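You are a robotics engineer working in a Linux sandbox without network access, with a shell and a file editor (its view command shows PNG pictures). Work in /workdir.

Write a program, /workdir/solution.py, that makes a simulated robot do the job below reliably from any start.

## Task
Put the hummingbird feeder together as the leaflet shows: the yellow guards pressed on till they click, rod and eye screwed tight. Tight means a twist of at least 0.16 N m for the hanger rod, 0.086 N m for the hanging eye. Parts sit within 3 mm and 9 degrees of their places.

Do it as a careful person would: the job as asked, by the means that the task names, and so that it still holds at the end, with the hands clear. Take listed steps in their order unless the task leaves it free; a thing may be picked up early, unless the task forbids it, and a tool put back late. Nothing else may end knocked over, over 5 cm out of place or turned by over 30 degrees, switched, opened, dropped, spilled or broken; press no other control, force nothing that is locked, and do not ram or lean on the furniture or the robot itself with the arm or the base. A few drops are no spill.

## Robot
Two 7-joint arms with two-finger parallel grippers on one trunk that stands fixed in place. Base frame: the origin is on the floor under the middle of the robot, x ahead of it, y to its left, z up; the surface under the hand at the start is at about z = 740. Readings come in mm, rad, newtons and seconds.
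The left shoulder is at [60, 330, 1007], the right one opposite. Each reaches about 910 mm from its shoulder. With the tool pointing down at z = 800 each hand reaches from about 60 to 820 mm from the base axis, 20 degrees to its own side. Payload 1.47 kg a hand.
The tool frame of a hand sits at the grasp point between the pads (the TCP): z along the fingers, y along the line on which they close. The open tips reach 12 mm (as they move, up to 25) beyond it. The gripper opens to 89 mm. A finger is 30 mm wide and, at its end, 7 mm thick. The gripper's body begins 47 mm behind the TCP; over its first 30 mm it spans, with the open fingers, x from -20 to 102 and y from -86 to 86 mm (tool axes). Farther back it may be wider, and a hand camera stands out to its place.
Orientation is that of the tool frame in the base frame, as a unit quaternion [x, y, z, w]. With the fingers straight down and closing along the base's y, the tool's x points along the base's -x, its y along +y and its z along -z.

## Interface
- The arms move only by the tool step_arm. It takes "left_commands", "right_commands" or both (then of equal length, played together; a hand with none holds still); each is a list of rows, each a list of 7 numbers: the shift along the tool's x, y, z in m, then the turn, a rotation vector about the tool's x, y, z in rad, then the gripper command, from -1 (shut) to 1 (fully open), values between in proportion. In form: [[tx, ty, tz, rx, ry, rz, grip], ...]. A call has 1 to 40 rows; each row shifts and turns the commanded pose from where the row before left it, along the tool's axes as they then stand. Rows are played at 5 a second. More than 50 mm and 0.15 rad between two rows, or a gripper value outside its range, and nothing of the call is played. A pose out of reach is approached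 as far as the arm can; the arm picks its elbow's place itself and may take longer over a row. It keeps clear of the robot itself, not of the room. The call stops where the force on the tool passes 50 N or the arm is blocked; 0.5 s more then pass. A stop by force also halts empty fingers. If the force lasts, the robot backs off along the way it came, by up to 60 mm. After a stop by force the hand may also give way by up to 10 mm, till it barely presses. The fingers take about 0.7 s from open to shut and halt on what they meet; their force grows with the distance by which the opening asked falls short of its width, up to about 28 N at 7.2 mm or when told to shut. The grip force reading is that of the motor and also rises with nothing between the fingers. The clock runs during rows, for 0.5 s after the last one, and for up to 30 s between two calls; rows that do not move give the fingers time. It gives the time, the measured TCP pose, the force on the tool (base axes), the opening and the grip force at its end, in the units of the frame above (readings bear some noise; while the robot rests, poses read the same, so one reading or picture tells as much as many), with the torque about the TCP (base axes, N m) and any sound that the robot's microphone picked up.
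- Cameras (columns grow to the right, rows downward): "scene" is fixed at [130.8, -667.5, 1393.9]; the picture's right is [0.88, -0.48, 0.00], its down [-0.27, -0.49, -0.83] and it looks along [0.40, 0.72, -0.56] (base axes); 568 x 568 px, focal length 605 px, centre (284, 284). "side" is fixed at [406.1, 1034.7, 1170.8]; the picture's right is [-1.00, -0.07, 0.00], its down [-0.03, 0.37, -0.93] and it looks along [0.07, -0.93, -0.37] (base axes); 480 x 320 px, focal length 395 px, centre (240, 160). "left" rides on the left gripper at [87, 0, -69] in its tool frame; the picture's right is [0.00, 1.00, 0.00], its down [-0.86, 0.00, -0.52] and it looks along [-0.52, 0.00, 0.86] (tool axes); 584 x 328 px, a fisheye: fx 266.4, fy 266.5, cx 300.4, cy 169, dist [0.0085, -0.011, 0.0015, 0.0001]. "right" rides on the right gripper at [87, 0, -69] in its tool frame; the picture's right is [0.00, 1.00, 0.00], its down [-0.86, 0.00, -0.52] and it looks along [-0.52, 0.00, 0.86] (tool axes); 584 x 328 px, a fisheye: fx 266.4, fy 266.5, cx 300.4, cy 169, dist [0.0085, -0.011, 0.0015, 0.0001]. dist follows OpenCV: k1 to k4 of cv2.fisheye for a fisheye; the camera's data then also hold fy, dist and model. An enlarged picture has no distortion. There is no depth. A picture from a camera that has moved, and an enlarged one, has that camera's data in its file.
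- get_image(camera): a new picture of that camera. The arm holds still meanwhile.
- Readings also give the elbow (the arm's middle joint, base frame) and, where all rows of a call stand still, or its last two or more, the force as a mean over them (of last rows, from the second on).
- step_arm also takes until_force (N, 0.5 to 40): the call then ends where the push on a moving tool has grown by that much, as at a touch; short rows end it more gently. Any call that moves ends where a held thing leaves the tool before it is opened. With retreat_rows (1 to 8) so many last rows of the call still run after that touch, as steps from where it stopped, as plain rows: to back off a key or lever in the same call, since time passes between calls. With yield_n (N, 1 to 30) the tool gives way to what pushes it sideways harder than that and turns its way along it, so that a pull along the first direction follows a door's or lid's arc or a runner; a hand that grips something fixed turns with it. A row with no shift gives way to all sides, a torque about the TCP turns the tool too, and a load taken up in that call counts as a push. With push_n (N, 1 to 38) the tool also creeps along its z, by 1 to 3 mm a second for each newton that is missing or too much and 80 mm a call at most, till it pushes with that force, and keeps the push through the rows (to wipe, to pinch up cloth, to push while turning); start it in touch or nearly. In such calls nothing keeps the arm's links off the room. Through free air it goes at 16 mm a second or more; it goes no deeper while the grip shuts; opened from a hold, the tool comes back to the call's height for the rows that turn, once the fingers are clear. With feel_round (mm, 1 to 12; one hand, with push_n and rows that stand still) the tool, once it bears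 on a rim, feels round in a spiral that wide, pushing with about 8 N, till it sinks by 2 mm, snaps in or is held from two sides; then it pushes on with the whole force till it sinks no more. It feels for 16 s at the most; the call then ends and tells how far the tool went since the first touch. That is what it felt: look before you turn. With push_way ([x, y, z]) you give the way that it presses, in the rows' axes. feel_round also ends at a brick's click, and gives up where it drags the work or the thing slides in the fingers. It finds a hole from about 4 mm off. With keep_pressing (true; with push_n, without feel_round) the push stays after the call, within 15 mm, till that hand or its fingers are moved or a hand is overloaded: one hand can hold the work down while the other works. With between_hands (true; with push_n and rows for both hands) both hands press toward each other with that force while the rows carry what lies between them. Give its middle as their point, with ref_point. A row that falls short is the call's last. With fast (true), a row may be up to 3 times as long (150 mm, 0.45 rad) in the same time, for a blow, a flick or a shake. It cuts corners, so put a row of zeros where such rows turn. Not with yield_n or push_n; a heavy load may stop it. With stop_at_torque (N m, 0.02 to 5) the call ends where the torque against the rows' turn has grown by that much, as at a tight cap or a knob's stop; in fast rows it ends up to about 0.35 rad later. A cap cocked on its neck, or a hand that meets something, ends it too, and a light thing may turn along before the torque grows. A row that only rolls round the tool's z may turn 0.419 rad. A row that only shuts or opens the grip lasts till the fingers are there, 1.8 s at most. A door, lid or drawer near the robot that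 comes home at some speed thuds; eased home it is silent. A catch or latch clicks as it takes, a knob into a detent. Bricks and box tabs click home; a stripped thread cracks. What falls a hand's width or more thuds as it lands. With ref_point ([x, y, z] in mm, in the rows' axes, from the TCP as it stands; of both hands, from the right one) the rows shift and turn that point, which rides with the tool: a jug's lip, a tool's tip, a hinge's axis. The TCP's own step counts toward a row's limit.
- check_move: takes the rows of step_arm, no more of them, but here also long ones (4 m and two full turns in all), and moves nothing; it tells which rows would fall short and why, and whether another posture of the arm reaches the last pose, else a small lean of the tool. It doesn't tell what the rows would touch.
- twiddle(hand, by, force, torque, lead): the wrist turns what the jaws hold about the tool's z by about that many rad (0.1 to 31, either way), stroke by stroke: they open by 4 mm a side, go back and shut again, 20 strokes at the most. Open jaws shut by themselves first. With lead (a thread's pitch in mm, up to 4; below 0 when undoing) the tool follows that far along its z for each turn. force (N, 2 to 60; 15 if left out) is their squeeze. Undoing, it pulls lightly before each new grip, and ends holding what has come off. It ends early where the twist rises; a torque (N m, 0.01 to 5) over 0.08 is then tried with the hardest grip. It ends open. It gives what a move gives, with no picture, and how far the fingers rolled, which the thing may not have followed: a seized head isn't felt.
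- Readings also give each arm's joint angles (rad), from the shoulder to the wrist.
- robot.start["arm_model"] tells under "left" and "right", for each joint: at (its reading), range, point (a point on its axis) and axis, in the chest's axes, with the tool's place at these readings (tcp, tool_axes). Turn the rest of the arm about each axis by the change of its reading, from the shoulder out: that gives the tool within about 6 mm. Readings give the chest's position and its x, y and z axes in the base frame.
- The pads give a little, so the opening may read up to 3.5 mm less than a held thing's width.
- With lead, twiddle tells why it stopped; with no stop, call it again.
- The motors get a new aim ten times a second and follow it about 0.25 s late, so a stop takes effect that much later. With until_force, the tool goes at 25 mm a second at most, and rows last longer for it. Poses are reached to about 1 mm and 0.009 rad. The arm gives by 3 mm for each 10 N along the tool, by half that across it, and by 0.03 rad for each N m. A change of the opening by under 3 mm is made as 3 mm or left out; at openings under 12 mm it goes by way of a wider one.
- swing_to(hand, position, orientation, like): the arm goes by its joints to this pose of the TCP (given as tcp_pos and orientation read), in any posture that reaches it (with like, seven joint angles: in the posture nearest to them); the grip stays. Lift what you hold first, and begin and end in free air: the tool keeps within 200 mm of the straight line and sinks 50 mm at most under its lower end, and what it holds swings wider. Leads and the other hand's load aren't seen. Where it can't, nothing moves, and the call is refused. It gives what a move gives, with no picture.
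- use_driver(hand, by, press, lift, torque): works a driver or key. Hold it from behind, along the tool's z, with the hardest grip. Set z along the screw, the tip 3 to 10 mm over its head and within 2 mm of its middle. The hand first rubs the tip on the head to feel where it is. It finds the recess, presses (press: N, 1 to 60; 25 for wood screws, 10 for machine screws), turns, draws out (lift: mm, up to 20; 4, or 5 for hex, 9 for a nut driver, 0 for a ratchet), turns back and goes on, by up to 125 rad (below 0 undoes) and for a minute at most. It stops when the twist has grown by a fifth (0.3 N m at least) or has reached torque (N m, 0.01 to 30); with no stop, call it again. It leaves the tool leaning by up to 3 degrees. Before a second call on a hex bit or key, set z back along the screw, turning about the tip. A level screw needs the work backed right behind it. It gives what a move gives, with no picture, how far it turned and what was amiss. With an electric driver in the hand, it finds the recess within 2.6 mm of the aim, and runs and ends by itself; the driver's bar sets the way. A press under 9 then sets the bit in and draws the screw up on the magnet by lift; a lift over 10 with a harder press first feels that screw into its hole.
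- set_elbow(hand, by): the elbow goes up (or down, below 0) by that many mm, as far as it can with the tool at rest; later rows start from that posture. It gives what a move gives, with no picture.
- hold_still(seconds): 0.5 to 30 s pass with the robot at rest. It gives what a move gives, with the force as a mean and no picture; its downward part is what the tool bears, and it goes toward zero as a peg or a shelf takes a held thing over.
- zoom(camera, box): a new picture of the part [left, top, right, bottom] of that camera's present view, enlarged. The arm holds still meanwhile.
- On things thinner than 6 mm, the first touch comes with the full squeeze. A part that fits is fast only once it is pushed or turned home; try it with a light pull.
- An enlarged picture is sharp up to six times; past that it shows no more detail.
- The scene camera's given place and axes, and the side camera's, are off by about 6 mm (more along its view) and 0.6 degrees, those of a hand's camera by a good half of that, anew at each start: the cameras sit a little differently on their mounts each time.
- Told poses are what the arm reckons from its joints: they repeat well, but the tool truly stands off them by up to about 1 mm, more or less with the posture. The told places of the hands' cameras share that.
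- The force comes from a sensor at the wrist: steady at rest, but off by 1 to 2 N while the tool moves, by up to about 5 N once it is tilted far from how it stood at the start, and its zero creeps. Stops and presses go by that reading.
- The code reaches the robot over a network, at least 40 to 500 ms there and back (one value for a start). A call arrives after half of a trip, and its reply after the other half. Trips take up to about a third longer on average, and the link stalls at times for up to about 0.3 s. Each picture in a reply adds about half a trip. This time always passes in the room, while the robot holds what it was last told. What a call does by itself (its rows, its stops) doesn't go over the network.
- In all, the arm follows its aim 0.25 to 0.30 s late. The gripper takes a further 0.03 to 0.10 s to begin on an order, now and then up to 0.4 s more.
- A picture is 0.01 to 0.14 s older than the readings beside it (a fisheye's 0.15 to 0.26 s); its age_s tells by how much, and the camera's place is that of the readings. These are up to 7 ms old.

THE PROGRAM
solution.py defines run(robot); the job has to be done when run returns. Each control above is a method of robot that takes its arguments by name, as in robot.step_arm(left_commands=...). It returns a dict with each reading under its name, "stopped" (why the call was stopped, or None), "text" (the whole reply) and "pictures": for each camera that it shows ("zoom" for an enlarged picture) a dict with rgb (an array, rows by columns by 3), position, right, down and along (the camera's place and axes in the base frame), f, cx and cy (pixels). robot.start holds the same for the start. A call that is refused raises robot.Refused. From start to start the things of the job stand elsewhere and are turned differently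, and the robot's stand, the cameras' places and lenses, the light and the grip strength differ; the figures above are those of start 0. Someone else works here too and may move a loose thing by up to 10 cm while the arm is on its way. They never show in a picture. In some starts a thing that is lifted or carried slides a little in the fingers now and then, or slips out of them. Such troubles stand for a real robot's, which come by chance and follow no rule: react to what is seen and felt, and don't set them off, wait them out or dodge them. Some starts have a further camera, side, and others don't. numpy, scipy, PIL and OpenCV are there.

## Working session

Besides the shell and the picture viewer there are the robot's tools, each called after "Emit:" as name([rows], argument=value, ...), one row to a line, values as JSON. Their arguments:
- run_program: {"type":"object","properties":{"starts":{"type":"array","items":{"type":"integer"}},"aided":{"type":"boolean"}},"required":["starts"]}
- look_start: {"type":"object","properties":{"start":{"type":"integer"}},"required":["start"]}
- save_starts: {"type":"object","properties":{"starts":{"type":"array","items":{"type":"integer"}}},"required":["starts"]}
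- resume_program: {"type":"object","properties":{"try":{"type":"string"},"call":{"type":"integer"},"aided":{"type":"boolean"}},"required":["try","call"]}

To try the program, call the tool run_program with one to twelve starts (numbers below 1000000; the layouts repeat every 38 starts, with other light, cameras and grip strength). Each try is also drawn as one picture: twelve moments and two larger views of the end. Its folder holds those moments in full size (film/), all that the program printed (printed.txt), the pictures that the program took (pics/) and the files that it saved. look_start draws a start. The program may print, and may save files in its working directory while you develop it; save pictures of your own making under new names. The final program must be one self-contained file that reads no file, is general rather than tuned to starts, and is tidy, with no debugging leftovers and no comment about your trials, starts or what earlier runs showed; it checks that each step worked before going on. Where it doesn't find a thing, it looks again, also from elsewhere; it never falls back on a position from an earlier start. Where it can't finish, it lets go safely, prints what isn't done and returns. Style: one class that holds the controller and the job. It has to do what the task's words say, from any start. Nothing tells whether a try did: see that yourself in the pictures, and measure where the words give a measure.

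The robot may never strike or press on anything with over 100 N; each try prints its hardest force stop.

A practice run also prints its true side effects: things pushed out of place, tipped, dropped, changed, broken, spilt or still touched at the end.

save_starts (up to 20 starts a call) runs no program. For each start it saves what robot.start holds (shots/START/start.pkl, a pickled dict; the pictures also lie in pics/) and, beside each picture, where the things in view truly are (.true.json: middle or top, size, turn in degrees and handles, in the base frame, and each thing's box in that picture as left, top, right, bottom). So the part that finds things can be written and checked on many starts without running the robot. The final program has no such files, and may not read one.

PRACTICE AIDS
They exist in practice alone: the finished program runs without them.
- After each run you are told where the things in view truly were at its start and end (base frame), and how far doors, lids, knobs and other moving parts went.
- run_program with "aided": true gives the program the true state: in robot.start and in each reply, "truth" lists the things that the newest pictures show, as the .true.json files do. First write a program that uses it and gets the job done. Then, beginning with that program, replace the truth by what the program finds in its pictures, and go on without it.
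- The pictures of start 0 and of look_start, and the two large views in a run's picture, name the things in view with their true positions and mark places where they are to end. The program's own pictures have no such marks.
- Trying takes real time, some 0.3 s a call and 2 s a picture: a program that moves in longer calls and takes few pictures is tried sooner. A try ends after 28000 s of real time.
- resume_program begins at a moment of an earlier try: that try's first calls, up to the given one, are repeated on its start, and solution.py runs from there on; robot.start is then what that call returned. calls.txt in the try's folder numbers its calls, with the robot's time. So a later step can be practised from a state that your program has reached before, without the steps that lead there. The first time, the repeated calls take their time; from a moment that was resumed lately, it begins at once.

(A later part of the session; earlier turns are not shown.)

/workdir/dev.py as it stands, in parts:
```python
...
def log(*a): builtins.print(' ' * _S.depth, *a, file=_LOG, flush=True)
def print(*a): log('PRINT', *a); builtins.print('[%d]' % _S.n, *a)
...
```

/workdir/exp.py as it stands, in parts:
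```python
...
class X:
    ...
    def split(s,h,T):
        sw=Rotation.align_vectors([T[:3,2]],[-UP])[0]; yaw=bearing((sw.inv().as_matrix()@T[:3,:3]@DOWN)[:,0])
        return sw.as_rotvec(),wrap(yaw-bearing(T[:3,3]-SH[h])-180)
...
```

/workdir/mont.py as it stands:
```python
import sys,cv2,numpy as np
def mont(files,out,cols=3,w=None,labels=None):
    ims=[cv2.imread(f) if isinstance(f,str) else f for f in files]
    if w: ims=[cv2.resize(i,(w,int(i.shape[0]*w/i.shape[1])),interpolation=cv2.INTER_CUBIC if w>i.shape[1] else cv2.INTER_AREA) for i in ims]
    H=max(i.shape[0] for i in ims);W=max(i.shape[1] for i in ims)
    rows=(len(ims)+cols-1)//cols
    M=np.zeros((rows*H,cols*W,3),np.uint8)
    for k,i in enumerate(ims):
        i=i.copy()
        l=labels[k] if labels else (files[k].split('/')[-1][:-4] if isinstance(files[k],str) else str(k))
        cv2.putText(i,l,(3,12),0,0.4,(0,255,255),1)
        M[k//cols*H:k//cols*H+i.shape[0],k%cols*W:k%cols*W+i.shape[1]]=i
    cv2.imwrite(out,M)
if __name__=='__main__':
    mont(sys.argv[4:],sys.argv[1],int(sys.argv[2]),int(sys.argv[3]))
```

View /workdir/v/a.png

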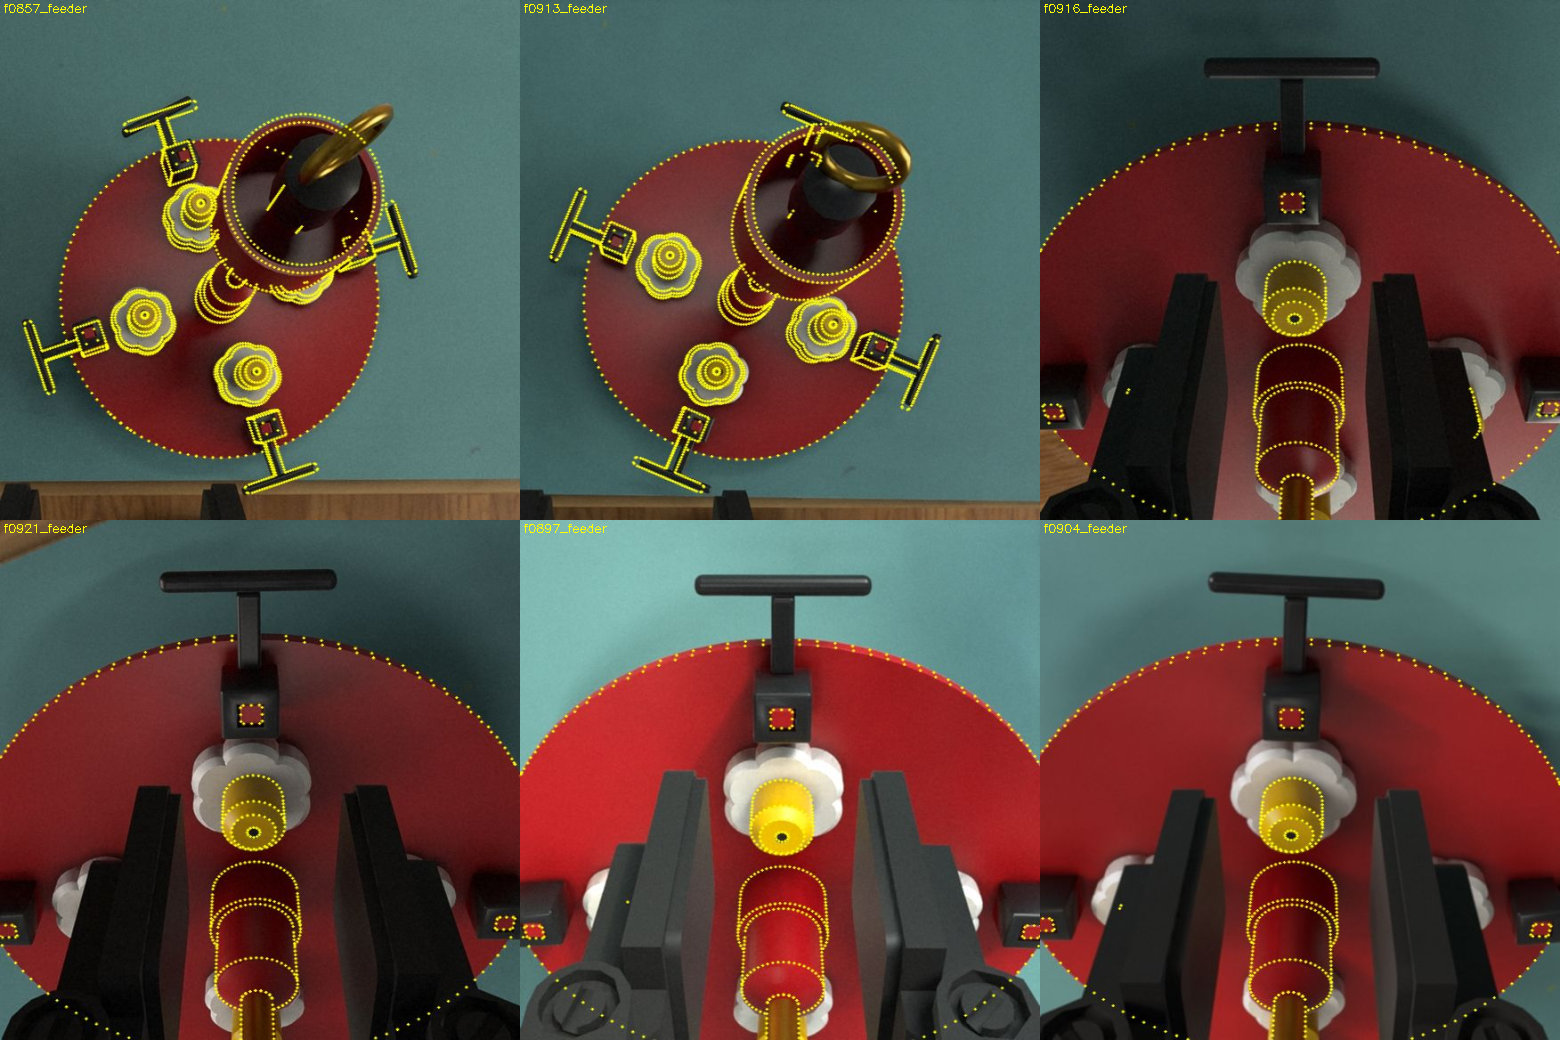

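```bash
cd /workdir && ls runs/020_start1/pics | wc -l; ls runs/020_start1/pics | tail -5; du -sh runs; df -h . | tail -1; for s in 0 1 5 6 9 12 23 25 32 34 36; do echo -n "$s: "; grep "fit flower" runs/020_start$s/log.txt | grep "39.7 *\]" | sed 's/.*yaw [-0-9.]* (\([-+0-9.]*\)).*/\1/' | tr '\n' ' '; echo; done
```

```text
484
990_zoom.png
992_zoom.json
992_zoom.png
993_zoom.json
993_zoom.png
2.6G	runs
/dev/vda        252G  4.2G   78G   6% /
0: +0.1 -0.2 -0.1 -0.1 
1: +0.2 -0.3 +8.9 +0.2 
5: -0.2 +0.0 +0.1 +0.1 
6: +0.7 +0.1 +0.7 -0.9 
9: -0.3 +0.1 +0.1 -0.1 
12: -8.3 -0.0 -0.1 -0.1 
23: +0.4 +0.1 +0.1 +0.1 
25: -0.2 -0.2 -7.3 +0.0 
32: -0.1 -0.2 +0.1 +0.3 
34: -0.3 +0.8 -0.1 -0.2 
36: +0.3 +0.0 -0.2 +0.5 
```

```bash
cd /workdir && show(){ awk -v a=$2 -v b=$3 '{n=$1+0; if(n>0)c=n; if(c>=a&&c<=b)print}' runs/020_start$1/log.txt | cut -c1-${4:-200}; }; declare -f show > sh.sh; echo "--- 9 calib"; show 9 30 46 230; echo "--- 20"; grep "identify\|strays" runs/020_start20/log.txt | grep -v "q 0.[3-9]" | cut -c1-200 | head -12
```

```text
--- 9 calib
  30 L t46 n4  [426.1 216.   94. ] e [ 0.3  0.3 -0.4] y-17 q25/-8/1 r85 F [-0.1  0.1 -0.3] Mz 0.0 w 0.0 
    mount [] {'left': np.float64(746.4413601349978), 'right': 746.0}
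 ==== step 3 g ('left',) call 30 cpu 8 real 85
 > calibrate left
  31 L t48 n1  [426.2 216.   94.3] e [ 0.4  0.3 -0.1] y-17 q25/-8/1 r87 F [-0.   0.3 -0.1] Mz 0.0 w 88.8 
  32 L t53 n22  [414.  -91.7  67.4] e [-0.1  0.2  0.1] y-170 q36/15/-114 r92 F [-0.1  0.2 -0.2] Mz 0.0 w 88.8 
  33 fit perch [402.13 -83.71  -0.  ] d [-1.11  0.51 -0.  ] yaw -35.5 (-0.3) lean 0.0 share 0.94 perch [413.0, -93.0] y-36.0 t0 z[ 0. 15.]
  34 L t57 n11  [ 484.3 -117.6   87.7] e [-0.1  0.4  0.4] y-110 q43/5/-62 r99 F [-0.1  0.3 -0.2] Mz 0.01 w 88.8 
  35 fit perch [401.04 -84.61  -0.  ] d [-2.2  -0.38 -0.  ] yaw -35.4 (-0.2) lean 0.0 share 0.78 perch [413.0, -93.0] y-36.0 t0 z[ 0. 15.]
  36 L t60 n11  [413.7 -91.4 197.8] e [-0.4  0.5  0.5] y-50 q52/-3/-1 r105 F [-0.1  0.5 -0. ] Mz 0.0 w 88.8 
  37 fit perch [400.08 -84.99  -0.  ] d [-3.16 -0.77 -0.  ] yaw -35.6 (-0.4) lean 0.0 share 0.85 perch [413.0, -93.0] y-36.0 t0 z[ 0. 15.]
  38 L t64 n11  [ 426.6 -165.4   87.4] e [-0.1  0.4  0.1] y10 q63/-12/58 r113 F [ 0.   0.2 -0.2] Mz 0.0 w 88.8 
  39 fit perch [401.21 -87.63   0.  ] d [-2.03 -3.4   0.  ] yaw -35.6 (-0.4) lean 0.0 share 0.89 perch [413.0, -93.0] y-36.0 t0 z[ 0. 15.]
  40 L t68 n11  [414.3 -92.   68. ] e [ 0.2 -0.1  0.7] y70 q71/-23/109 r119 F [-0.1  0.4 -0.2] Mz 0.0 w 88.8 
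  41 fit perch [402.77 -87.1   -0.  ] d [-0.47 -2.87 -0.  ] yaw -35.7 (-0.5) lean 0.0 share 0.84 perch [413.0, -93.0] y-36.0 t0 z[ 0. 15.]
    mount [(array([-3.13, -0.06, -1.35]), array([0.2 , 0.47, 0.04]))] {'left': np.float64(746.4413601349978), 'right': 746.0}
 ==== step 4 g ('right',) call 41 cpu 10 real 123
 > touch_mat right
  42 L t73 n14  [379.6 440.2 251. ] e [-0.4  0.2  1. ] y0 q47/-50/14 r128 F [ 0.   0.4 -0.4] Mz 0.01 w 88.8 
  43 R t74 n1  [ 379.9 -439.7  250.8] e [-0.1  0.3  0.8] y0 q18/-31/-4 r131 F [-0.2 -0.3 -0.1] Mz 0.0 w 0.0 
  44 R t77 n7  [ 484.9 -313.5  134.6] e [ -0.3 -19.1  68.2] y5 q31/-29/-2 r135 F [-1.1  1.1 -8. ] Mz 0.0 w 0.0 stops so far: 1, the hardest at 62 N stopped in row 7 (right hand): the force on the tool passed its limit at 62 N (the
 PRINT Setback: stopped in row 7 (right hand): the force on the tool passed its limit at 62 N (the readings are from after the stop); the commanded pose is now the measured one.
 > recover
  > let_go
   45 R t78 n4  [ 485.9 -313.2  178.3] e [1.  0.3 3.7] y5 q30/-28/1 r137 F [-0.1  0.  -0.2] Mz -0.01 w 0.0 stops so far: 1, the hardest at 62 N
  > survey
   46 R t80 n1  [ 486.  -313.3  178.5] e [1.1 0.2 3.9] y5 q30/-28/1 r139 F [-0.   0.  -0.2] Mz -0.01 w 88.8 stops so far: 1, the hardest at 62 N
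--- 20
   11 identify ['cover'] True -> cover [662.79 191.31  -0.  ] yaw 71 lean 0 q 0.21 
   16 identify ['flower'] False -> flower [ 647.19 -523.55    3.4 ] yaw 14 lean 180 q 0.15 flower [641.0, -513.0] y158.0 t19 z[-8. 16.]
   18 identify ['perch', 'eye'] False -> perch [ 664.25 -512.5    -0.  ] yaw 177 lean 3 q 0.04 flower [641.0, -513.0] y158.0 t19 z[-8. 16.]
   19 identify ['perch', 'eye'] True -> perch [576.51 135.45  -0.  ] yaw 48 lean 0 q 0.00 
    mat [ 346.18 -516.2 ] [784.36 367.7 ] 0.5338758826255798 missing ['flower', 'perch', 'rod'] strays [array([ 650.41, -509.87,    6.  ])]
   74 identify ['cover'] True -> cover [669.13 176.93  -0.01] yaw 59 lean 0 q 0.14 
   79 identify ['flower'] False -> flower [ 640.19 -514.61   -6.03] yaw 14 lean 1 q 0.15 flower [641.0, -513.0] y158.0 t19 z[-8. 16.]
   81 identify ['perch', 'eye'] True -> perch [723.86 163.01  -0.  ] yaw -121 lean 0 q 0.00 
   82 identify ['perch', 'eye'] False -> eye [ 638.01 -495.32    0.1 ] yaw 32 lean 0 q 0.04 flower [641.0, -513.0] y158.0 t19 z[-8. 16.]
   83 identify ['perch', 'eye'] True -> eye [613.34 152.38   0.11] yaw 105 lean 0 q 0.00 
   84 identify ['perch', 'eye'] True -> eye [ 483.03 -353.45    0.11] yaw 45 lean 0 q 0.04 rod [480.0, -360.0] y0.0 t0 z[  0. 129.]
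   108 identify ['flower'] False -> flower [ 414.17 -516.1    -0.09] yaw -0 lean 1 q 0.01 
```

```bash
cd /workdir && grep " mat \[" runs/020_start*/log.txt | cut -c10-220; grep "flower \[641" runs/020_start20/log.txt | grep "'flower'" | cut -c1-130 | head -12; ls runs/020_start9/pics | head -50 | grep -v zoom | grep png | tr '\n' ' '; ls runs/020_start20/*id_flower* | head -30 | tr '\n' ' '
```

```text
start0/log.txt:    mat [ 400.26 -356.33] [828.65 514.71] 0.01420182269066572 missing ['guard'] strays []
start0/log.txt:    mat [ 403.19 -359.03] [827.3  518.47] -0.07700347900390625 missing [] strays []
start1/log.txt:    mat [ 400.09 -417.73] [823.31 457.86] -0.3614349365234375 missing ['flower', 'perch'] strays []
start1/log.txt:    mat [ 399.05 -415.06] [824.51 461.07] -0.6760635375976561 missing [] strays []
start12/log.txt:    mat [ 342.74 -467.33] [772.8  404.91] 0.23857605457305908 missing ['perch'] strays [array([ 351.77, -120.06,    6.  ]), array([349.31, 351.18,   6.  ])]
start12/log.txt:    mat [ 340.98 -467.93] [770.02 405.83] -0.18152618408203125 missing [] strays []
start20/log.txt:    mat [ 346.18 -516.2 ] [784.36 367.7 ] 0.5338758826255798 missing ['flower', 'perch', 'rod'] strays [array([ 650.41, -509.87,    6.  ])]
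start20/log.txt:    mat [ 350.52 -506.13] [776.64 368.31] -0.21080780029296875 missing ['flower'] strays []
start23/log.txt:    mat [ 453.34 -404.06] [873.92 467.64] 0.43671485781669617 missing ['flower'] strays [array([776.35,  76.05,   6.  ])]
start23/log.txt:    mat [ 451.89 -406.68] [873.71 469.19] 0.09871448576450349 missing [] strays []
start25/log.txt:    mat [ 290.39 -506.53] [721.23 376.91] 0.40247300267219543 missing ['perch', 'rod', 'moat', 'eye'] strays []
start25/log.txt:    mat [ 295.41 -499.22] [718.89 376.33] -0.0259857177734375 missing ['perch'] strays [array([315.62, 241.28,   6.  ])]
start32/log.txt:    mat [ 444.29 -402.23] [865.61 474.82] -0.1221771240234375 missing ['flower'] strays []
start32/log.txt:    mat [ 444.23 -397.18] [867.41 478.69] -0.15985107421875 missing [] strays []
start34/log.txt:    mat [ 397.68 -535.73] [819.6  335.28] 0.5083304643630981 missing ['flower', 'perch'] strays [array([400.64, 191.83,   6.  ])]
start34/log.txt:    mat [ 393.18 -535.24] [819.91 341.3 ] 0.034251172095537186 missing [] strays []
start36/log.txt:    mat [ 384.53 -414.67] [819.69 468.21] -0.3811569213867187 missing ['guard', 'perch'] strays [array([390.73, 224.59,   6.  ])]
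start36/log.txt:    mat [ 388.63 -410.85] [817.72 461.98] -0.4758224487304688 missing [] strays []
start5/log.txt:    mat [ 398.23 -555.32] [822.82 320.11] -0.2624969482421875 missing ['guard'] strays []
start5/log.txt:    mat [ 402.51 -556.65] [828.89 318.69] -0.06139373779296876 missing [] strays []
start6/log.txt:    mat [ 350.16 -360.24] [785.24 521.81] 0.30520737171173096 missing ['guard'] strays [array([ 748.15, -359.15,    6.  ]), array([601.61, -16.09,   6.  ])]
start6/log.txt:    mat [ 352.53 -356.95] [779.03 517.43] 0.10552911460399628 missing [] strays [array([ 745.53, -356.52,    6.  ])]
start9/log.txt:    mat [ 305.44 -504.42] [731.43 367.93] -0.064453125 missing ['flower', 'perch', 'rod'] strays [array([725.  ,  55.25,   6.  ])]
start9/log.txt:    mat [ 303.89 -505.91] [729.08 368.26] 0.0435129478573799 missing [] strays []
   16 identify ['flower'] False -> flower [ 647.19 -523.55    3.4 ] yaw 14 lean 180 q 0.15 flower [641.0, -513.0] y158.0 t19 z[-8.
   79 identify ['flower'] False -> flower [ 640.19 -514.61   -6.03] yaw 14 lean 1 q 0.15 flower [641.0, -513.0] y158.0 t19 z[-8. 1
   113 identify ['flower'] False -> flower [ 640.01 -513.85   -5.9 ] yaw 10 lean 0 q 0.14 flower [641.0, -513.0] y158.0 t19 z[-8. 
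   128 identify ['flower'] False -> flower [ 641.27 -514.36    3.41] yaw 3 lean 179 q 0.18 flower [641.0, -513.0] y158.0 t19 z[-8.
   133 identify ['flower'] False -> flower [ 639.74 -513.66    3.16] yaw 11 lean 179 q 0.24 flower [641.0, -513.0] y158.0 t19 z[-8
   178 identify ['flower'] False -> flower [ 644.19 -504.95   10.48] yaw 164 lean 88 q 0.10 flower [641.0, -513.0] y158.0 t19 z[-8
   254 identify ['flower'] False -> flower [ 639.67 -513.05    3.38] yaw 13 lean 179 q 0.17 flower [641.0, -513.0] y158.0 t19 z[-8
   274 identify ['flower'] False -> flower [ 640.43 -513.69   -6.09] yaw 5 lean 1 q 0.11 flower [641.0, -513.0] y158.0 t19 z[-8. 1
   291 identify ['flower'] False -> flower [ 641.97 -514.72   -5.96] yaw 2 lean 0 q 0.16 flower [641.0, -513.0] y158.0 t19 z[-8. 1
   296 identify ['flower'] False -> flower [ 639.69 -515.13   -5.81] yaw 10 lean 1 q 0.24 flower [641.0, -513.0] y158.0 t19 z[-8. 
    310 identify ['flower'] False -> flower [ 639.66 -513.19    3.47] yaw 13 lean 179 q 0.17 flower [641.0, -513.0] y158.0 t19 z[-
    329 identify ['flower'] False -> flower [ 639.75 -512.41    3.51] yaw 10 lean 178 q 0.13 flower [641.0, -513.0] y158.0 t19 z[-
000_left.png 000_right.png 000_scene.png 000_side.png 007_left.png 011_right.png 013_right.png 029_left.png runs/020_start20/f0013_id_flower.jpg runs/020_start20/f0014_id_flower.jpg runs/020_start20/f0015_id_flower.jpg runs/020_start20/f0016_id_flower.jpg runs/020_start20/f0076_id_flower.jpg runs/020_start20/f0077_id_flower.jpg runs/020_start20/f0078_id_flower.jpg runs/020_start20/f0079_id_flower.jpg runs/020_start20/f0108_id_flower.jpg runs/020_start20/f0113_id_flower.jpg runs/020_start20/f0114_id_flower.jpg runs/020_start20/f0128_id_flower.jpg runs/020_start20/f0133_id_flower.jpg runs/020_start20/f0178_id_flower.jpg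 runs/020_start20/f0254_id_flower.jpg runs/020_start20/f0269_id_flower.jpg runs/020_start20/f0274_id_flower.jpg runs/020_start20/f0275_id_flower.jpg runs/020_start20/f0291_id_flower.jpg runs/020_start20/f0296_id_flower.jpg runs/020_start20/f0310_id_flower.jpg runs/020_start20/f0315_id_flower.jpg runs/020_start20/f0329_id_flower.jpg runs/020_start20/f0330_id_flower.jpg runs/020_start20/f0335_id_flower.jpg runs/020_start20/f0354_id_flower.jpg runs/020_start20/f0358_id_flower.jpg runs/020_start20/f0373_id_flower.jpg runs/020_start20/f0379_id_flower.jpg runs/020_start20/f0380_id_flower.jpg 
```

```bash
cd /workdir && python3 mont.py v/a.png 3 520 runs/020_start9/pics/013_right.png runs/020_start20/f0079_id_flower.jpg runs/020_start20/f0133_id_flower.jpg runs/020_start20/f0296_id_flower.jpg runs/020_start20/f0108_id_flower.jpg runs/020_start20/f0074_id_cover.jpg; grep "identify" runs/020_start*/log.txt | grep "False" | grep -v "q 0.0" | grep -v "start20.*flower \[641" | sed 's/runs.020_//; s/log.txt: *//' | cut -c1-170 | awk '/ t[1-9]/' | head -60
```

```text
start1/21 identify ['guard'] False -> guard [ 685.48 -426.85    2.47] yaw -12 lean 86 q 0.55 guard [682.0, -431.0] y170.0 t86 z[-9. 14.]
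start1/87 identify ['guard'] False -> guard [ 682.51 -424.58    2.22] yaw -12 lean 86 q 0.53 guard [682.0, -431.0] y170.0 t86 z[-9. 14.]
start23/14 identify ['flower'] False -> flower [ 758.75 -417.66    3.4 ] yaw 4 lean 171 q 0.33 flower [760.0, -419.0] y95.0 t14 z[-6. 12.]
start23/31 identify ['perch', 'eye'] False -> perch [533.18 478.26  -6.  ] yaw 9 lean 6 q 0.48 perch [547.0, 479.0] y10.0 t10 z[-6. 18.]
start23/76 identify ['flower'] False -> flower [ 764.2  -421.77    3.56] yaw 2 lean 175 q 0.21 flower [760.0, -419.0] y95.0 t14 z[-6. 12.]
start23/90 identify ['perch', 'eye'] False -> perch [533.38 481.1   -5.88] yaw 9 lean 3 q 0.45 perch [547.0, 479.0] y10.0 t10 z[-6. 18.]
start23/105 identify ['flower'] False -> flower [ 762.07 -422.43    3.5 ] yaw 0 lean 174 q 0.23 flower [760.0, -419.0] y95.0 t14 z[-6. 12.]
start23/125 identify ['flower'] False -> flower [ 762.34 -417.9    -5.63] yaw 3 lean 9 q 0.66 flower [760.0, -419.0] y95.0 t14 z[-6. 12.]
start25/88 identify ['perch', 'eye'] False -> perch [404.62 391.21  -6.98] yaw -8 lean 4 q 0.40 perch [417.0, 385.0] y-13.0 t9 z[-6. 16.]
start34/29 identify ['perch', 'eye'] False -> eye [459.   335.05   4.6 ] yaw 139 lean 88 q 0.15 perch [467.0, 357.0] y55.0 t8 z[-6. 17.]
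start34/69 identify ['perch', 'eye'] False -> perch [461.13 347.55  -6.33] yaw 57 lean 2 q 0.42 perch [467.0, 357.0] y55.0 t8 z[-6. 17.]
start34/123 identify ['perch', 'eye'] False -> perch [461.15 347.43  -6.39] yaw 57 lean 2 q 0.43 perch [467.0, 357.0] y55.0 t8 z[-6. 17.]
start36/28 identify ['perch', 'eye'] False -> perch [496.85 474.64  -6.  ] yaw 146 lean 4 q 0.25 perch [488.0, 476.0] y146.0 t9 z[-6. 19.]
start36/87 identify ['perch', 'eye'] False -> perch [497.2  469.71  -6.12] yaw 151 lean 3 q 0.22 perch [488.0, 476.0] y146.0 t9 z[-6. 19.]
start36/91 identify ['perch', 'eye'] False -> perch [497.83 470.82  -5.85] yaw 152 lean 1 q 0.30 perch [488.0, 476.0] y146.0 t9 z[-6. 19.]
start36/109 identify ['perch', 'eye'] False -> perch [498.63 466.82  -6.02] yaw 145 lean 4 q 0.49 perch [488.0, 476.0] y146.0 t9 z[-6. 19.]
start5/22 identify ['guard'] False -> guard [ 699.44 -560.34    2.47] yaw -3 lean 87 q 0.48 guard [705.0, -569.0] y178.0 t88 z[-9. 14.]
start5/100 identify ['guard'] False -> guard [ 703.76 -562.31    2.15] yaw -3 lean 87 q 0.50 guard [705.0, -569.0] y178.0 t88 z[-9. 14.]
start6/28 identify ['perch', 'eye'] False -> perch [428.62 527.28  -6.  ] yaw 23 lean 4 q 0.45 perch [443.0, 524.0] y28.0 t11 z[-6. 20.]
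start6/92 identify ['perch', 'eye'] False -> perch [429.38 522.74  -5.51] yaw 26 lean 6 q 0.46 perch [443.0, 524.0] y28.0 t11 z[-6. 20.]
start6/466 identify ['perch', 'eye'] False -> eye [459.76 512.73   4.65] yaw -150 lean 89 q 0.11 perch [443.0, 524.0] y28.0 t11 z[-6. 20.]
start9/61 identify ['perch', 'eye'] False -> perch [347.47 379.45  -6.48] yaw 8 lean 5 q 0.44 perch [361.0, 382.0] y9.0 t10 z[-8. 17.]
start9/129 identify ['perch', 'eye'] False -> perch [347.49 379.32  -6.52] yaw 8 lean 5 q 0.43 perch [361.0, 382.0] y9.0 t10 z[-8. 17.]
start9/474 identify ['perch', 'eye'] False -> perch [352.93 380.22  -5.96] yaw 10 lean 1 q 0.13 perch [361.0, 382.0] y9.0 t10 z[-8. 17.]
```

View /workdir/v/a.png

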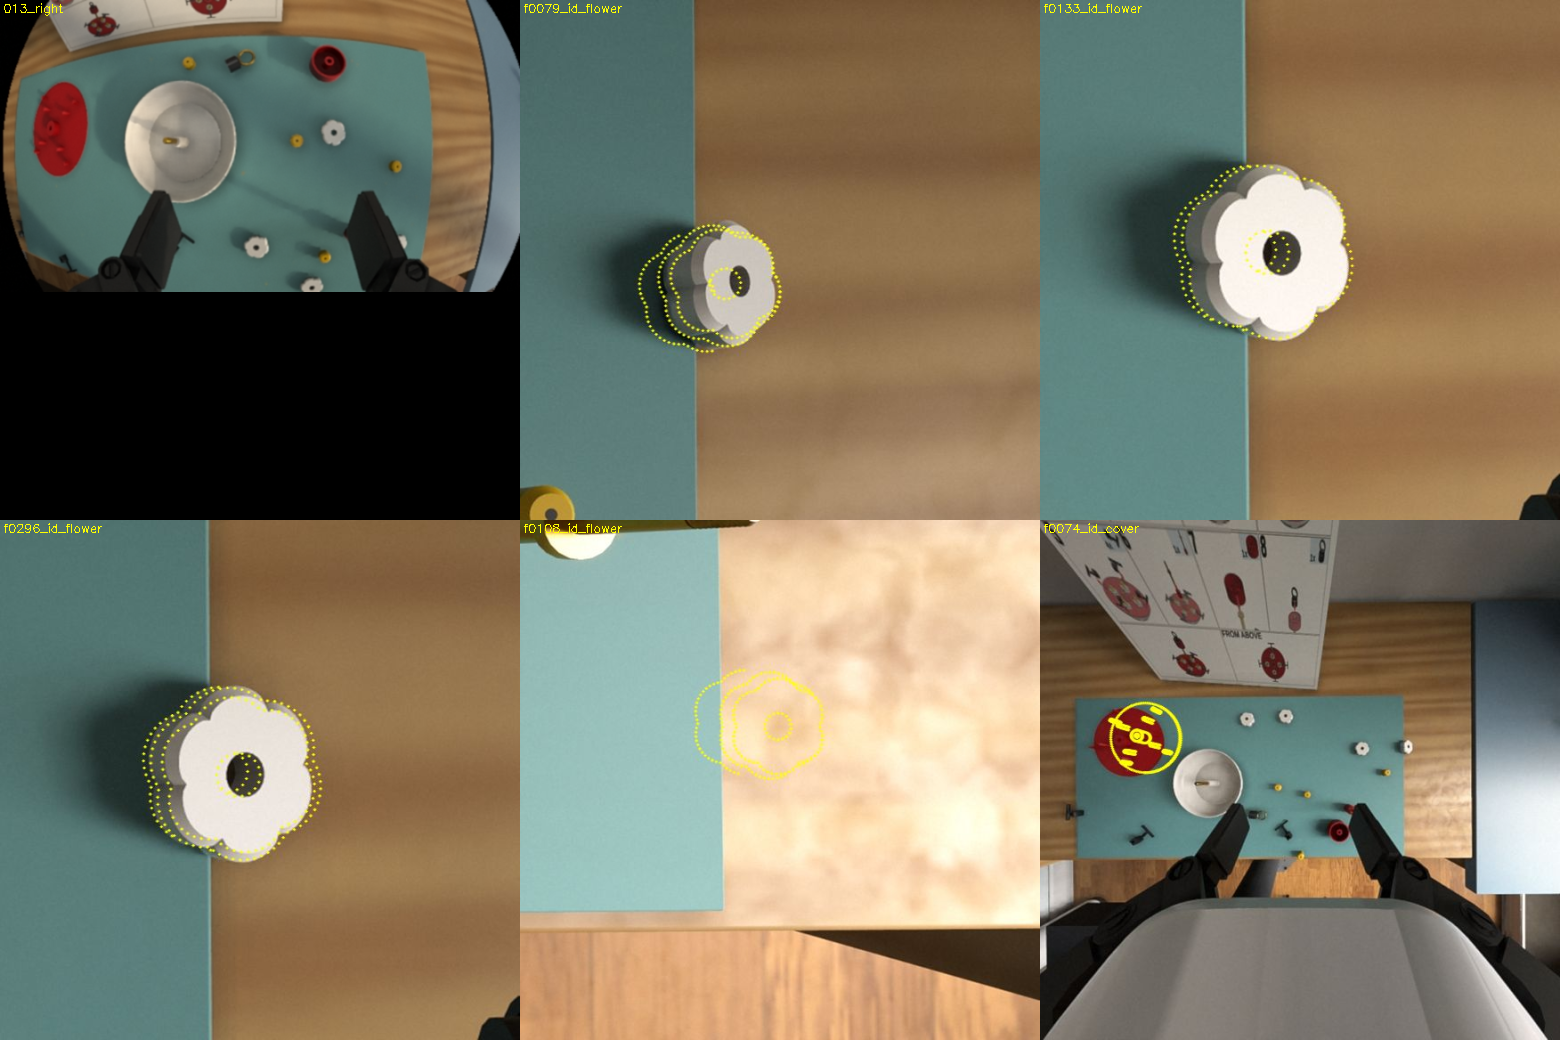

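```bash
cd /workdir && . ./sh.sh
grep -n "tighten_rod\|twist_tight\|screw_down" runs/020_start0/log.txt; sed -n '/> screw_down/,/> tighten_rod/p' runs/020_start0/log.txt | grep "torque" | cut -c1-250 | sed "s/{'stop_at_torque': 0.06}//" | head -12;  sed -n '/> tighten_rod/,/PRINT/p' runs/020_start0/log.txt | grep -v "^ *[0-9]* [LR] t.* n3 " | cut -c1-150 | sed 's/^ *//' | awk '/^twist [-0-9]/{printf "%s ", $2; next}{print}' | head -60
```

```text
661: > screw_down right rod@[552.  -9.  56.]
804: > tighten_rod right rod@[567.   6.  56.]
830:  > twist_tight left rod@[569.   3.  56.] 0.002254412037220859
857:  > twist_tight left rod@[569.   3.  56.] -0.019902789611605243
884:  > twist_tight left rod@[569.   3.  56.] 0.0005244146631516629
928: > screw_down left rod@[568.   4.  56.]
956: > tighten_rod left rod@[577.   3.  56.]
981:  > twist_tight left rod@[582.   1.  56.] -0.0023121103933506377
  575 R t860 n12  [557.3 -10.9 165.9] e [-0.4  0.7  3.5] y-92 q-10/58/-102 r2296 F [ 0.3 -0.9  0.5] Mz 0.03 w 17.6 stopped in row 2 (right hand): the torque grew by the amount asked
  577 R t862 n5  [557.3 -11.1 166.1] e [ 0.  -0.2  3.8] y136 q-8/54/-84 r2321 F [-2.4 -2.9  6.4] Mz 0.07 w 17.6 
  588 R t874 n12  [553.2  -8.9 166.4] e [-0.1  0.7  4.1] y-92 q-6/52/-70 r2371 F [ 0.2 -0.6  0.2] Mz 0.05 w 17.6 stopped in row 4 (right hand): the torque grew by the amount asked
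  590 R t877 n5  [553.4  -8.6 166.3] e [0.2 0.3 3.5] y101 q-4/48/-52 r2391 F [-2.1 -2.3  6.7] Mz 0.05 w 17.6 
  600 R t889 n12  [557.  -11.6 167.3] e [-0.5 -0.3  5.1] y-92 q-2/44/-36 r2440 F [ 0.  -1.6 -0.2] Mz 0.01 w 17.6 stopped in row 5 (right hand): the torque grew by the amount asked
  602 R t892 n5  [556.4  -9.3 167.4] e [-0.6  2.3  3.7] y64 q1/41/-18 r2465 F [-2.8 -1.4  5.8] Mz 0.05 w 17.6 
  611 R t906 n12  [558.3  -3.4 168.3] e [1.  3.9 5.9] y-92 q23/13/129 r2518 F [0.7 2.4 6.4] Mz 0.03 w 17.6 
  622 R t923 n12  [561.1  -2.8 164.9] e [ 2.  -1.5  2.3] y-92 q24/11/128 r2567 F [ 0.  -2.5  3.6] Mz 0.05 w 17.6 
  633 R t937 n12  [562.9  -4.8 166.8] e [-0.1 -0.9  3.8] y-92 q-1/46/-65 r2598 F [ 0.1 -1.7  0. ] Mz 0.03 w 17.6 stopped in row 4 (right hand): the torque grew by the amount asked
  635 R t940 n5  [562.5  -3.8 167.1] e [-0.4  1.   3.9] y94 q1/42/-46 r2615 F [-2.2 -2.4  6.1] Mz 0.07 w 17.6 
  646 R t954 n12  [562.4  -2.8 166.1] e [-0.1  0.3  4.1] y-92 q3/40/-45 r2652 F [ 0.  -1.  -0.1] Mz 0.01 w 17.6 stopped in row 4 (right hand): the torque grew by the amount asked
  648 R t956 n5  [562.1  -1.2 166.5] e [-0.3  1.6  4. ] y72 q5/36/-27 r2667 F [-2.8 -1.7  5.5] Mz 0.04 w 17.6 
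> tighten_rod right rod@[567.   6.  56.]
697 R t1026 n4  [567.3   5.4 235.3] e [ 0.2 -0.2 -0.1] y-92 q33/1/125 r3045 F [ 0.7 -0.5 -0.6] Mz 0.02 w 38.4 
> look_at_feeder right 20
698 R t1030 n18  [457.8 -55.6 230.8] e [ 0.1  0.2 -0.9] y0 q33/7/64 r3051 F [ 0.4 -0.4 -0.6] Mz 0.06 w 38.4 
699 fit feeder [566.54   4.79  -0.  ] d [-0.52 -0.86 -0.  ] yaw -11.1 (-41.0) lean 0.0 share 0.55 cover [566.0, 6.0] y79.0 t0 z[36. 60.] | basin [5
700 R t1044 n10  [ 378.8 -439.7  249.3] e [-1.2  0.3 -0.7] y0 q22/-34/-1 r3078 F [ 0.7 -0.5 -0.8] Mz 0.04 w 38.4 
701 L t1045 n1  [379.6 440.1 249.6] e [-0.4  0.1 -0.4] y0 q0/-17/-12 r3079 F [ 0.4 -0.6  0.6] Mz 0.0 w 35.6 
702 L t1050 n21  [565.9  15.  156.6] e [-0.2 -0.3  0.7] y93 q16/10/93 r3085 F [ 0.3 -0.6  0. ] Mz 0.0 w 35.6 
703 fit feeder [568.57   3.42  -0.  ] d [ 2.02 -1.36 -0.  ] yaw -11.1 (-0.0) lean 0.0 share 0.57 cover [566.0, 6.0] y79.0 t0 z[36. 60.] | basin [567
704 L t1051 n4  [567.5  13.9 126.8] e [-0.6 -0.   0.9] y93 q16/11/91 r3090 F [ 0.2 -0.8 -0.1] Mz 0.0 w 35.6 
705 L t1054 n8 {'until_force': 5.0} [568.3  13.9  88.5] e [ 0.2 -0.   2.6] y93 q15/12/87 r3094 F [ 0.2 -0.6  2.4] Mz -0.01 w 35.6 
706 R t1055 n1  [ 378.9 -439.3  249.3] e [-1.1  0.7 -0.7] y0 q22/-34/-1 r3103 F [ 0.7 -0.6 -1. ] Mz 0.03 w 0.0 
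707 R t1058 n12  [595.9 -39.6 139.9] e [-0.3 -0.3 -0.4] y-56 q33/-21/57 r3133 F [ 1.1 -0.3 -0.5] Mz 0.07 w 0.0 
708 R t1060 n6  [596.1 -39.7  71.6] e [-0.1 -0.4 -0.7] y-56 q32/-19/53 r3149 F [ 1.  -0.8 -0.7] Mz 0.06 w 0.0 
709 R t1062 n2  [596.4 -38.9  71.7] e [ 0.2  0.4 -0.6] y-56 q32/-19/53 r3161 F [ 0.9 -0.7 -0.7] Mz 0.04 w 0.0 
710 R t1064 n4  [596.5 -38.8  68.5] e [ 0.3  0.5 -0.8] y-56 q32/-19/53 r3178 F [ 0.8 -0.7 -0.3] Mz 0.05 w 0.0 
711 R t1065 n4  [597.  -38.6  68.4] e [0.8 0.7 2.1] y-56 q32/-19/53 r3202 F [-0.5 -1.4  4.3] Mz 0.07 w 0.0 
712 R t1067 n4  [597.  -38.7  68.3] e [1.  0.8 5. ] y-56 q32/-19/52 r3233 F [-0.6 -1.6  8.3] Mz 0.07 w 0.0 
713 R t1068 n4  [597.2 -38.6  68.3] e [1.5 1.  8. ] y-56 q32/-19/52 r3265 F [-2.2 -2.3 11.7] Mz 0.11 w 0.0 
714 R t1070 n4  [597.2 -38.6  68.3] e [2.2 1.3 9.2] y-56 q32/-19/52 r3297 F [-1.  -1.8 14. ] Mz 0.12 w 0.0 
717 L t1074 n4  [568.9  14.4  88. ] e [0.8 0.5 2.1] y93 q15/12/87 r3377 F [1.6 0.4 5. ] Mz 0.02 w 35.6 
0.002 719 L t1076 n1  [567.5  14.2  87.8] e [-1.4 -0.2 -0.2] y93 q15/11/87 r3423 F [-1.5  2.   7. ] Mz -0.03 w 24.1 
> twist_tight left rod@[569.   3.  56.] 0.002254412037220859
0.003 0.028 0.010 0.010 0.030 0.021 0.010 0.020 728 L t1087 n1  [573.9  11.9  87.9] e [-2.   0.3  0. ] y53 q12/13/64 r3661 F [-3.8  4.1  9.3] Mz -0.04 w 24.1 
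729 L t1088 n1  [573.5  12.   88. ] e [-2.4  0.4  0.1] y53 q12/13/64 r3699 F [ 0.6 -0.3  0.7] Mz 0.01 w 38.0 
730 L t1090 n2  [573.6  12.   88.1] e [-2.3  0.4  0.2] y53 q12/13/64 r3721 F [ 0.  -0.2  0.3] Mz 0.01 w 38.0 
0.009 731 L t1092 n10  [570.4  13.5  88.1] e [ 2.3 -0.4  2.2] y93 q16/11/87 r3784 F [1.6 1.4 7.6] Mz -0.03 w 38.0 
733 L t1095 n4  [569.   13.7  88. ] e [ 0.9 -0.2  2.1] y93 q16/11/87 r3842 F [2.  0.7 9.8] Mz 0.01 w 38.0 
-0.020 735 L t1097 n1  [568.1  13.6  88. ] e [-0.8 -0.1  0. ] y93 q16/11/87 r3896 F [ 1.4  0.9 10.4] Mz -0.01 w 23.7 
> twist_tight left rod@[569.   3.  56.] -0.019902789611605243
-0.027 0.008 -0.009 0.019 0.023 0.008 0.026 -0.013 744 L t1108 n1  [573.6  11.4  87.9] e [-1.8  0.3  0. ] y53 q12/13/64 r4174 F [-1.7  4.2 12.2] Mz -0.05 w 23.7 
745 L t1110 n1  [573.3  11.4  88.1] e [-2.1  0.3  0.2] y53 q12/13/64 r4213 F [ 0.5 -0.4  0.1] Mz -0.02 w 37.6 
746 L t1111 n2  [573.4  11.5  88.1] e [-2.   0.4  0.2] y53 q12/13/64 r4239 F [ 0.  -0.5  0.1] Mz -0.02 w 37.6 
-0.022 747 L t1113 n10  [569.   13.3  88.1] e [ 0.9 -0.6  2.2] y93 q16/11/86 r4311 F [ 2.4  0.1 12.8] Mz 0.01 w 37.6 
749 L t1116 n4  [568.4  13.2  87.9] e [ 0.3 -0.7  2. ] y93 q16/11/87 r4380 F [ 2.  -0.4 14.6] Mz 0.0 w 37.6 
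0.001 751 L t1119 n1  [568.   13.5  88. ] e [-0.3  0.3  0.1] y93 q16/11/87 r4447 F [ 1.7  0.4 14.8] Mz 0.0 w 23.7 
> twist_tight left rod@[569.   3.  56.] 0.0005244146631516629
0.024 -0.006 -0.002 0.028 0.002 0.012 -0.005 0.003 760 L t1130 n1  [573.6  11.7  87.8] e [-1.   0.6  0.2] y53 q12/13/64 r4737 F [-2.7  2.8 18.9] Mz -0.02 w 23.7 
761 L t1131 n1  [573.3  11.6  88.1] e [-1.3  0.5  0.5] y53 q13/13/64 r4772 F [ 0.2 -0.4  0.1] Mz 0.0 w 37.6 
762 L t1132 n2  [573.4  11.7  88.1] e [-1.2  0.6  0.5] y53 q12/13/64 r4798 F [-0.1 -0.4  0.2] Mz -0.01 w 37.6 
-0.011 763 R t1134 n8  [596.2 -39.  139.9] e [-0.   0.3 -0.4] y-56 q32/-19/57 r4824 F [ 1.  -0.4 -0.8] Mz 0.08 w 0.0 
764 R t1137 n12  [ 379.  -439.8  248.8] e [-1.   0.2 -1.2] y0 q21/-34/-2 r4847 F [ 0.7 -0.6 -0.9] Mz 0.03 w 0.0 
765 L t1139 n6  [571.   10.2 184.9] e [ -3.6  -0.9 -12.7] y53 q13/13/70 r4853 F [ 0.  -0.6 -0.1] Mz -0.02 w 37.6 
767 L t1142 n4  [575.1  11.1 197.9] e [0.5 0.  0.3] y53 q12/13/70 r4857 F [ 0.  -0.7  0.3] Mz -0.06 w 37.6 
PRINT Setback: the rod did not get tight.
> tighten_rod left rod@[577.   3.  56.]
806 L t1208 n4  [578.9   4.4 236.7] e [-0.1  0.1  0.2] y-26 q13/27/14 r5107 F [ 0.  -0.4  0.6] Mz 0.0 w 38.4 
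> look_at_feeder left 20
807 L t1211 n10  [468.8  62.2 230.4] e [-0.   0.  -1.2] y0 q10/27/57 r5110 F [ 0.2 -0.9  0.7] Mz 0.07 w 38.4 
808 fit feeder [581.35   2.74  -0.  ] d [4.19 0.18 0.  ] yaw -35.6 (-24.9) lean 0.0 share 0.44 basin [581.0, 3.0] y12.0 t0 z[ 0. 68.] | rod [581.0,
809 L t1220 n1  [468.8  62.1 230.4] e [-0.  -0.1 -1.2] y0 q10/27/57 r5130 F [ 0.3 -1.   0.8] Mz 0.06 w 35.2 
810 L t1225 n22  [582.6  11.2 155.8] e [ 0.4 -0.  -0.1] y84 q7/19/90 r5137 F [ 0.2 -0.8  0. ] Mz -0.01 w 35.2 
811 fit feeder [582.08   1.27  -0.  ] d [ 0.73 -1.46 -0.  ] yaw -35.6 (-0.0) lean 0.0 share 0.67 basin [581.0, 3.0] y12.0 t0 z[ 0. 68.] | rod [581.0
812 L t1227 n4  [583.2   8.8 125.9] e [ 0.2 -0.9 -0. ] y84 q8/19/89 r5142 F [-0.1 -0.7  0.2] Mz 0.02 w 35.2 
813 L t1229 n8 {'until_force': 5.0} [583.6   9.5  87.8] e [ 0.6 -0.2  1.9] y84 q8/19/86 r5147 F [-0.8  0.1  3.6] Mz 0.02 w 35.2 
814 R t1231 n1  [ 378.7 -439.2  249. ] e [-1.3  0.8 -1. ] y0 q22/-34/-1 r5162 F [ 0.5 -0.6 -0.4] Mz 0.02 w 0.0 
815 R t1234 n15  [588.8 -48.5 140.2] e [-1.2  1.2 -0.1] y-81 q36/-20/72 r5196 F [ 0.9 -0.8 -0.6] Mz 0.07 w 0.0 
816 R t1236 n6  [588.7 -48.3  72.1] e [-1.3  1.4 -0.2] y-81 q34/-17/67 r5216 F [ 1.4 -0.6 -0.4] Mz 0.13 w 0.0 
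817 R t1237 n2  [588.6 -48.2  72.5] e [-1.4  1.5  0.2] y-81 q34/-17/67 r5228 F [ 1.4 -0.7 -0.4] Mz 0.11 w 0.0 
818 R t1239 n4  [588.6 -48.2  69. ] e [-1.4  1.5 -0.3] y-81 q34/-17/66 r5245 F [ 1.2 -0.7 -0.4] Mz 0.11 w 0.0 
```

```bash
cd /workdir && for s in 0 1 5 6 9 12 23 25 32 34 36; do echo "== $s"; python3 - $s <<'E'
import sys,re
L=open('/workdir/runs/020_start%s/log.txt'%sys.argv[1]).read()
for kind in ('rod','eye'):
  for m in re.finditer(r'> screw_down (\w+) %s.*?(?=> tighten_|PRINT)'%kind,L,re.S):
    t=m[0]; st=re.findall(r'n(\d+) \{.stop_at_torque.*',t); ls=[l for l in t.split('\n') if 'stop_at_torque' in l]
    f=lambda l:(re.search(r'in row (\d+)',l) or [0,'-'])[1]+'/'+re.search(r' n(\d+)',l)[1]
    r=re.findall(r' r(\d+) F',t)
    print(' screw',kind,m[1][0],' '.join(map(f,ls)),'real',int(r[-1])-int(r[0]) if r else 0)
  for m in re.finditer(r'> tighten_%s.*?(?=====|PRINT)'%kind,L,re.S):
    t=m[0]; r=re.findall(r' r(\d+) F',t); u=re.search(r'until_force.*? e (\[.*?\]) y(\S+).*?F (\[.*?\])',t); y=re.findall(r'fit feeder.*?yaw (\S+)',t)
    print(' tight',kind,'real',int(r[-1])-int(r[0]),(u[1],u[3],'rel %.0f'%((float(u[2])-float(y[-1]))%90)) if u else '',' '.join('%.0f'%(100*float(x)) for x in re.findall(r'twist (-?[\d.]+)\n',t)))
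E
done
```

```text
== 0
 screw rod r 2/12 -/5 4/12 -/5 5/12 -/5 -/12 -/12 4/12 -/5 4/12 -/5 8/12 -/5 12/12 -/5 3/12 -/5 -/12 real 785
 screw rod l 9/12 -/5 7/12 4/5 real 190
 tight rod real 1812 ('[ 0.2 -0.   2.6]', '[ 0.2 -0.6  2.4]', 'rel 14') 0 0 3 1 1 3 2 1 2 1 -2 -3 1 -1 2 2 1 3 -1 -2 0 2 -1 -0 3 0 1 -0 0 -1
 tight rod real 1311 ('[ 0.6 -0.2  1.9]', '[-0.8  0.1  3.6]', 'rel 30') -0 2 2 19 18 24 17 21 20 20 22 21 20 19 18 21 18 20 16 21 19 22 26 27 3
== 1
 screw rod r -/12 -/12 -/12 -/12 -/12 -/12 -/12 8/12 2/5 real 577
 screw rod l 2/12 2/5 real 67
 tight rod real 37 ('[ 0.2 -0.3  2.7]', '[-0.4  0.4  0.2]', 'rel 17') 
 tight rod real 991 ('[ 0.4 -0.3  0.8]', '[ 0.2 -0.3  1.2]', 'rel 17') -0 19 8 20 23 21 22 18 23 25 23 23 24 28 28 -3
 screw eye l -/15 -/15 -/16 -/16 -/16 -/16 14/16 3/5 real 794
 tight eye real 280  -2 6 5 8 4 9 11 10 12 13 1
== 5
 screw rod r 3/12 -/5 -/12 -/12 -/12 5/12 -/5 -/12 -/12 -/12 12/12 2/5 real 664
 tight rod real 568 ('[-0.2 -0.6  0.9]', '[-0.9  0.   0.7]', 'rel 29') 2 16 19 14 17 16 25 16 20 19 28 33 6
 screw eye r -/15 -/16 -/16 -/16 -/15 -/16 12/15 3/5 real 784
 tight eye real 421  -2 6 6 6 7 9 8 8 7 10 5 8 8 8 9 12 11 12 13 -2
== 6
 screw rod r -/12 -/12 -/12 -/12 -/12 3/12 -/5 -/12 -/12 8/12 3/5 real 663
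 tight rod real 660 ('[-0.6 -0.3  0.3]', '[1.  0.4 0.3]', 'rel 10') -5 12 18 13 12 12 9 10 11 19 24 -2
 screw eye l -/16 -/16 -/16 -/16 -/16 -/16 14/16 2/5 real 843
 tight eye real 314  1 11 12 12 13 14 13 15 13 15 14 2
== 9
 screw rod r -/12 -/12 -/12 -/12 6/12 -/5 -/12 -/12 -/12 5/12 2/5 real 604
 tight rod real 605 ('[0.6 0.1 1.3]', '[ 0.  -0.5  0.7]', 'rel 24') -4 8 13 13 15 19 19 22 22 -2
 screw eye r -/15 -/15 -/16 -/15 -/16 -/16 13/16 3/5 real 920
 tight eye real 290  3 10 13 12 12 15 14 16 15 19 4
== 12
 screw rod r -/12 -/12 -/12 -/12 -/12 -/12 -/12 -/12 3/12 3/5 real 598
 tight rod real 693 ('[ 0.5 -0.  -0.1]', '[ 1.8 -2.9  1.9]', 'rel 54') -16 2 3 4 2 -1 -3 -4 -1 -2 -1 3 12 -19
 screw eye r -/15 -/15 -/16 -/15 -/16 -/15 13/16 4/5 real 826
 tight eye real 260  -1 9 11 10 12 11 10 12 12 -0
== 23
 screw rod r -/12 -/12 -/12 -/12 -/12 -/12 -/12 10/12 4/5 real 582
 screw rod l 2/12 2/5 real 80
 tight rod real 6  
 tight rod real 576 ('[ 0.2 -0.2 -0.8]', '[-0.5  1.5  1.7]', 'rel 13') 8 18 23 22 32 34 12
 screw eye l -/16 -/16 -/16 -/16 -/16 -/16 12/15 2/5 real 893
 tight eye real 221  2 13 17 16 2
== 25
 screw rod r -/12 -/12 -/12 -/12 -/12 -/12 -/12 -/12 5/12 2/5 real 564
 tight rod real 559 ('[ 0.5  0.3 -0.4]', '[-1.4  2.   1.2]', 'rel 13') 1 -3 4 3 -1 1 4 10 9 8 -19
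 screw eye r -/15 -/15 -/16 -/15 -/15 -/15 -/15 15/15 2/5 real 945
 tight eye real 294  -3 4 7 8 8 9 9 9 9 15 -3
== 32
 screw rod r 5/12 -/5 -/12 10/12 -/5 4/12 -/5 -/12 8/12 -/5 9/12 -/5 -/12 -/12 6/12 -/5 12/12 2/5 real 829
 tight rod real 546 ('[ 1.5 -0.4  0.4]', '[-0.6 -0.3  0.4]', 'rel 20') -8 -2 13 10 14 16 16 20 -10
 screw eye r -/15 -/16 -/16 -/16 -/16 -/16 -/15 -/16 3/16 2/5 real 959
 tight eye real 258  -2 8 7 11 9 9 8 13 10 11 11 -2
== 34
 screw rod r 7/12 -/5 3/12 -/5 3/12 -/5 3/12 -/5 -/12 -/12 -/12 12/12 -/5 -/12 -/12 12/12 4/5 real 995
 tight rod real 910 ('[ 0.9 -0.7  0.9]', '[-0.1  0.3  2.6]', 'rel 30') -2 -5 0 7 10 14 12 16 12 13 18 17 25 24 2
 screw eye l  real 45
 screw eye r  real 46
 screw eye r  real 52
 screw eye r  real 54
 screw eye r  real 52
 screw eye r  real 47
== 36
 screw rod r 12/12 -/5 6/12 -/5 -/12 -/12 -/12 -/12 -/12 -/12 3/12 3/5 real 635
 tight rod real 381 ('[ 0.6 -1.2 -1. ]', '[0.3 0.7 0.6]', 'rel 30') 5 12 29 30 6
 screw eye l -/16 -/16 -/16 -/16 -/16 -/16 15/16 2/5 real 875
 tight eye real 307  2 11 11 11 11 12 12 12 11 13 15 13 19 3
```

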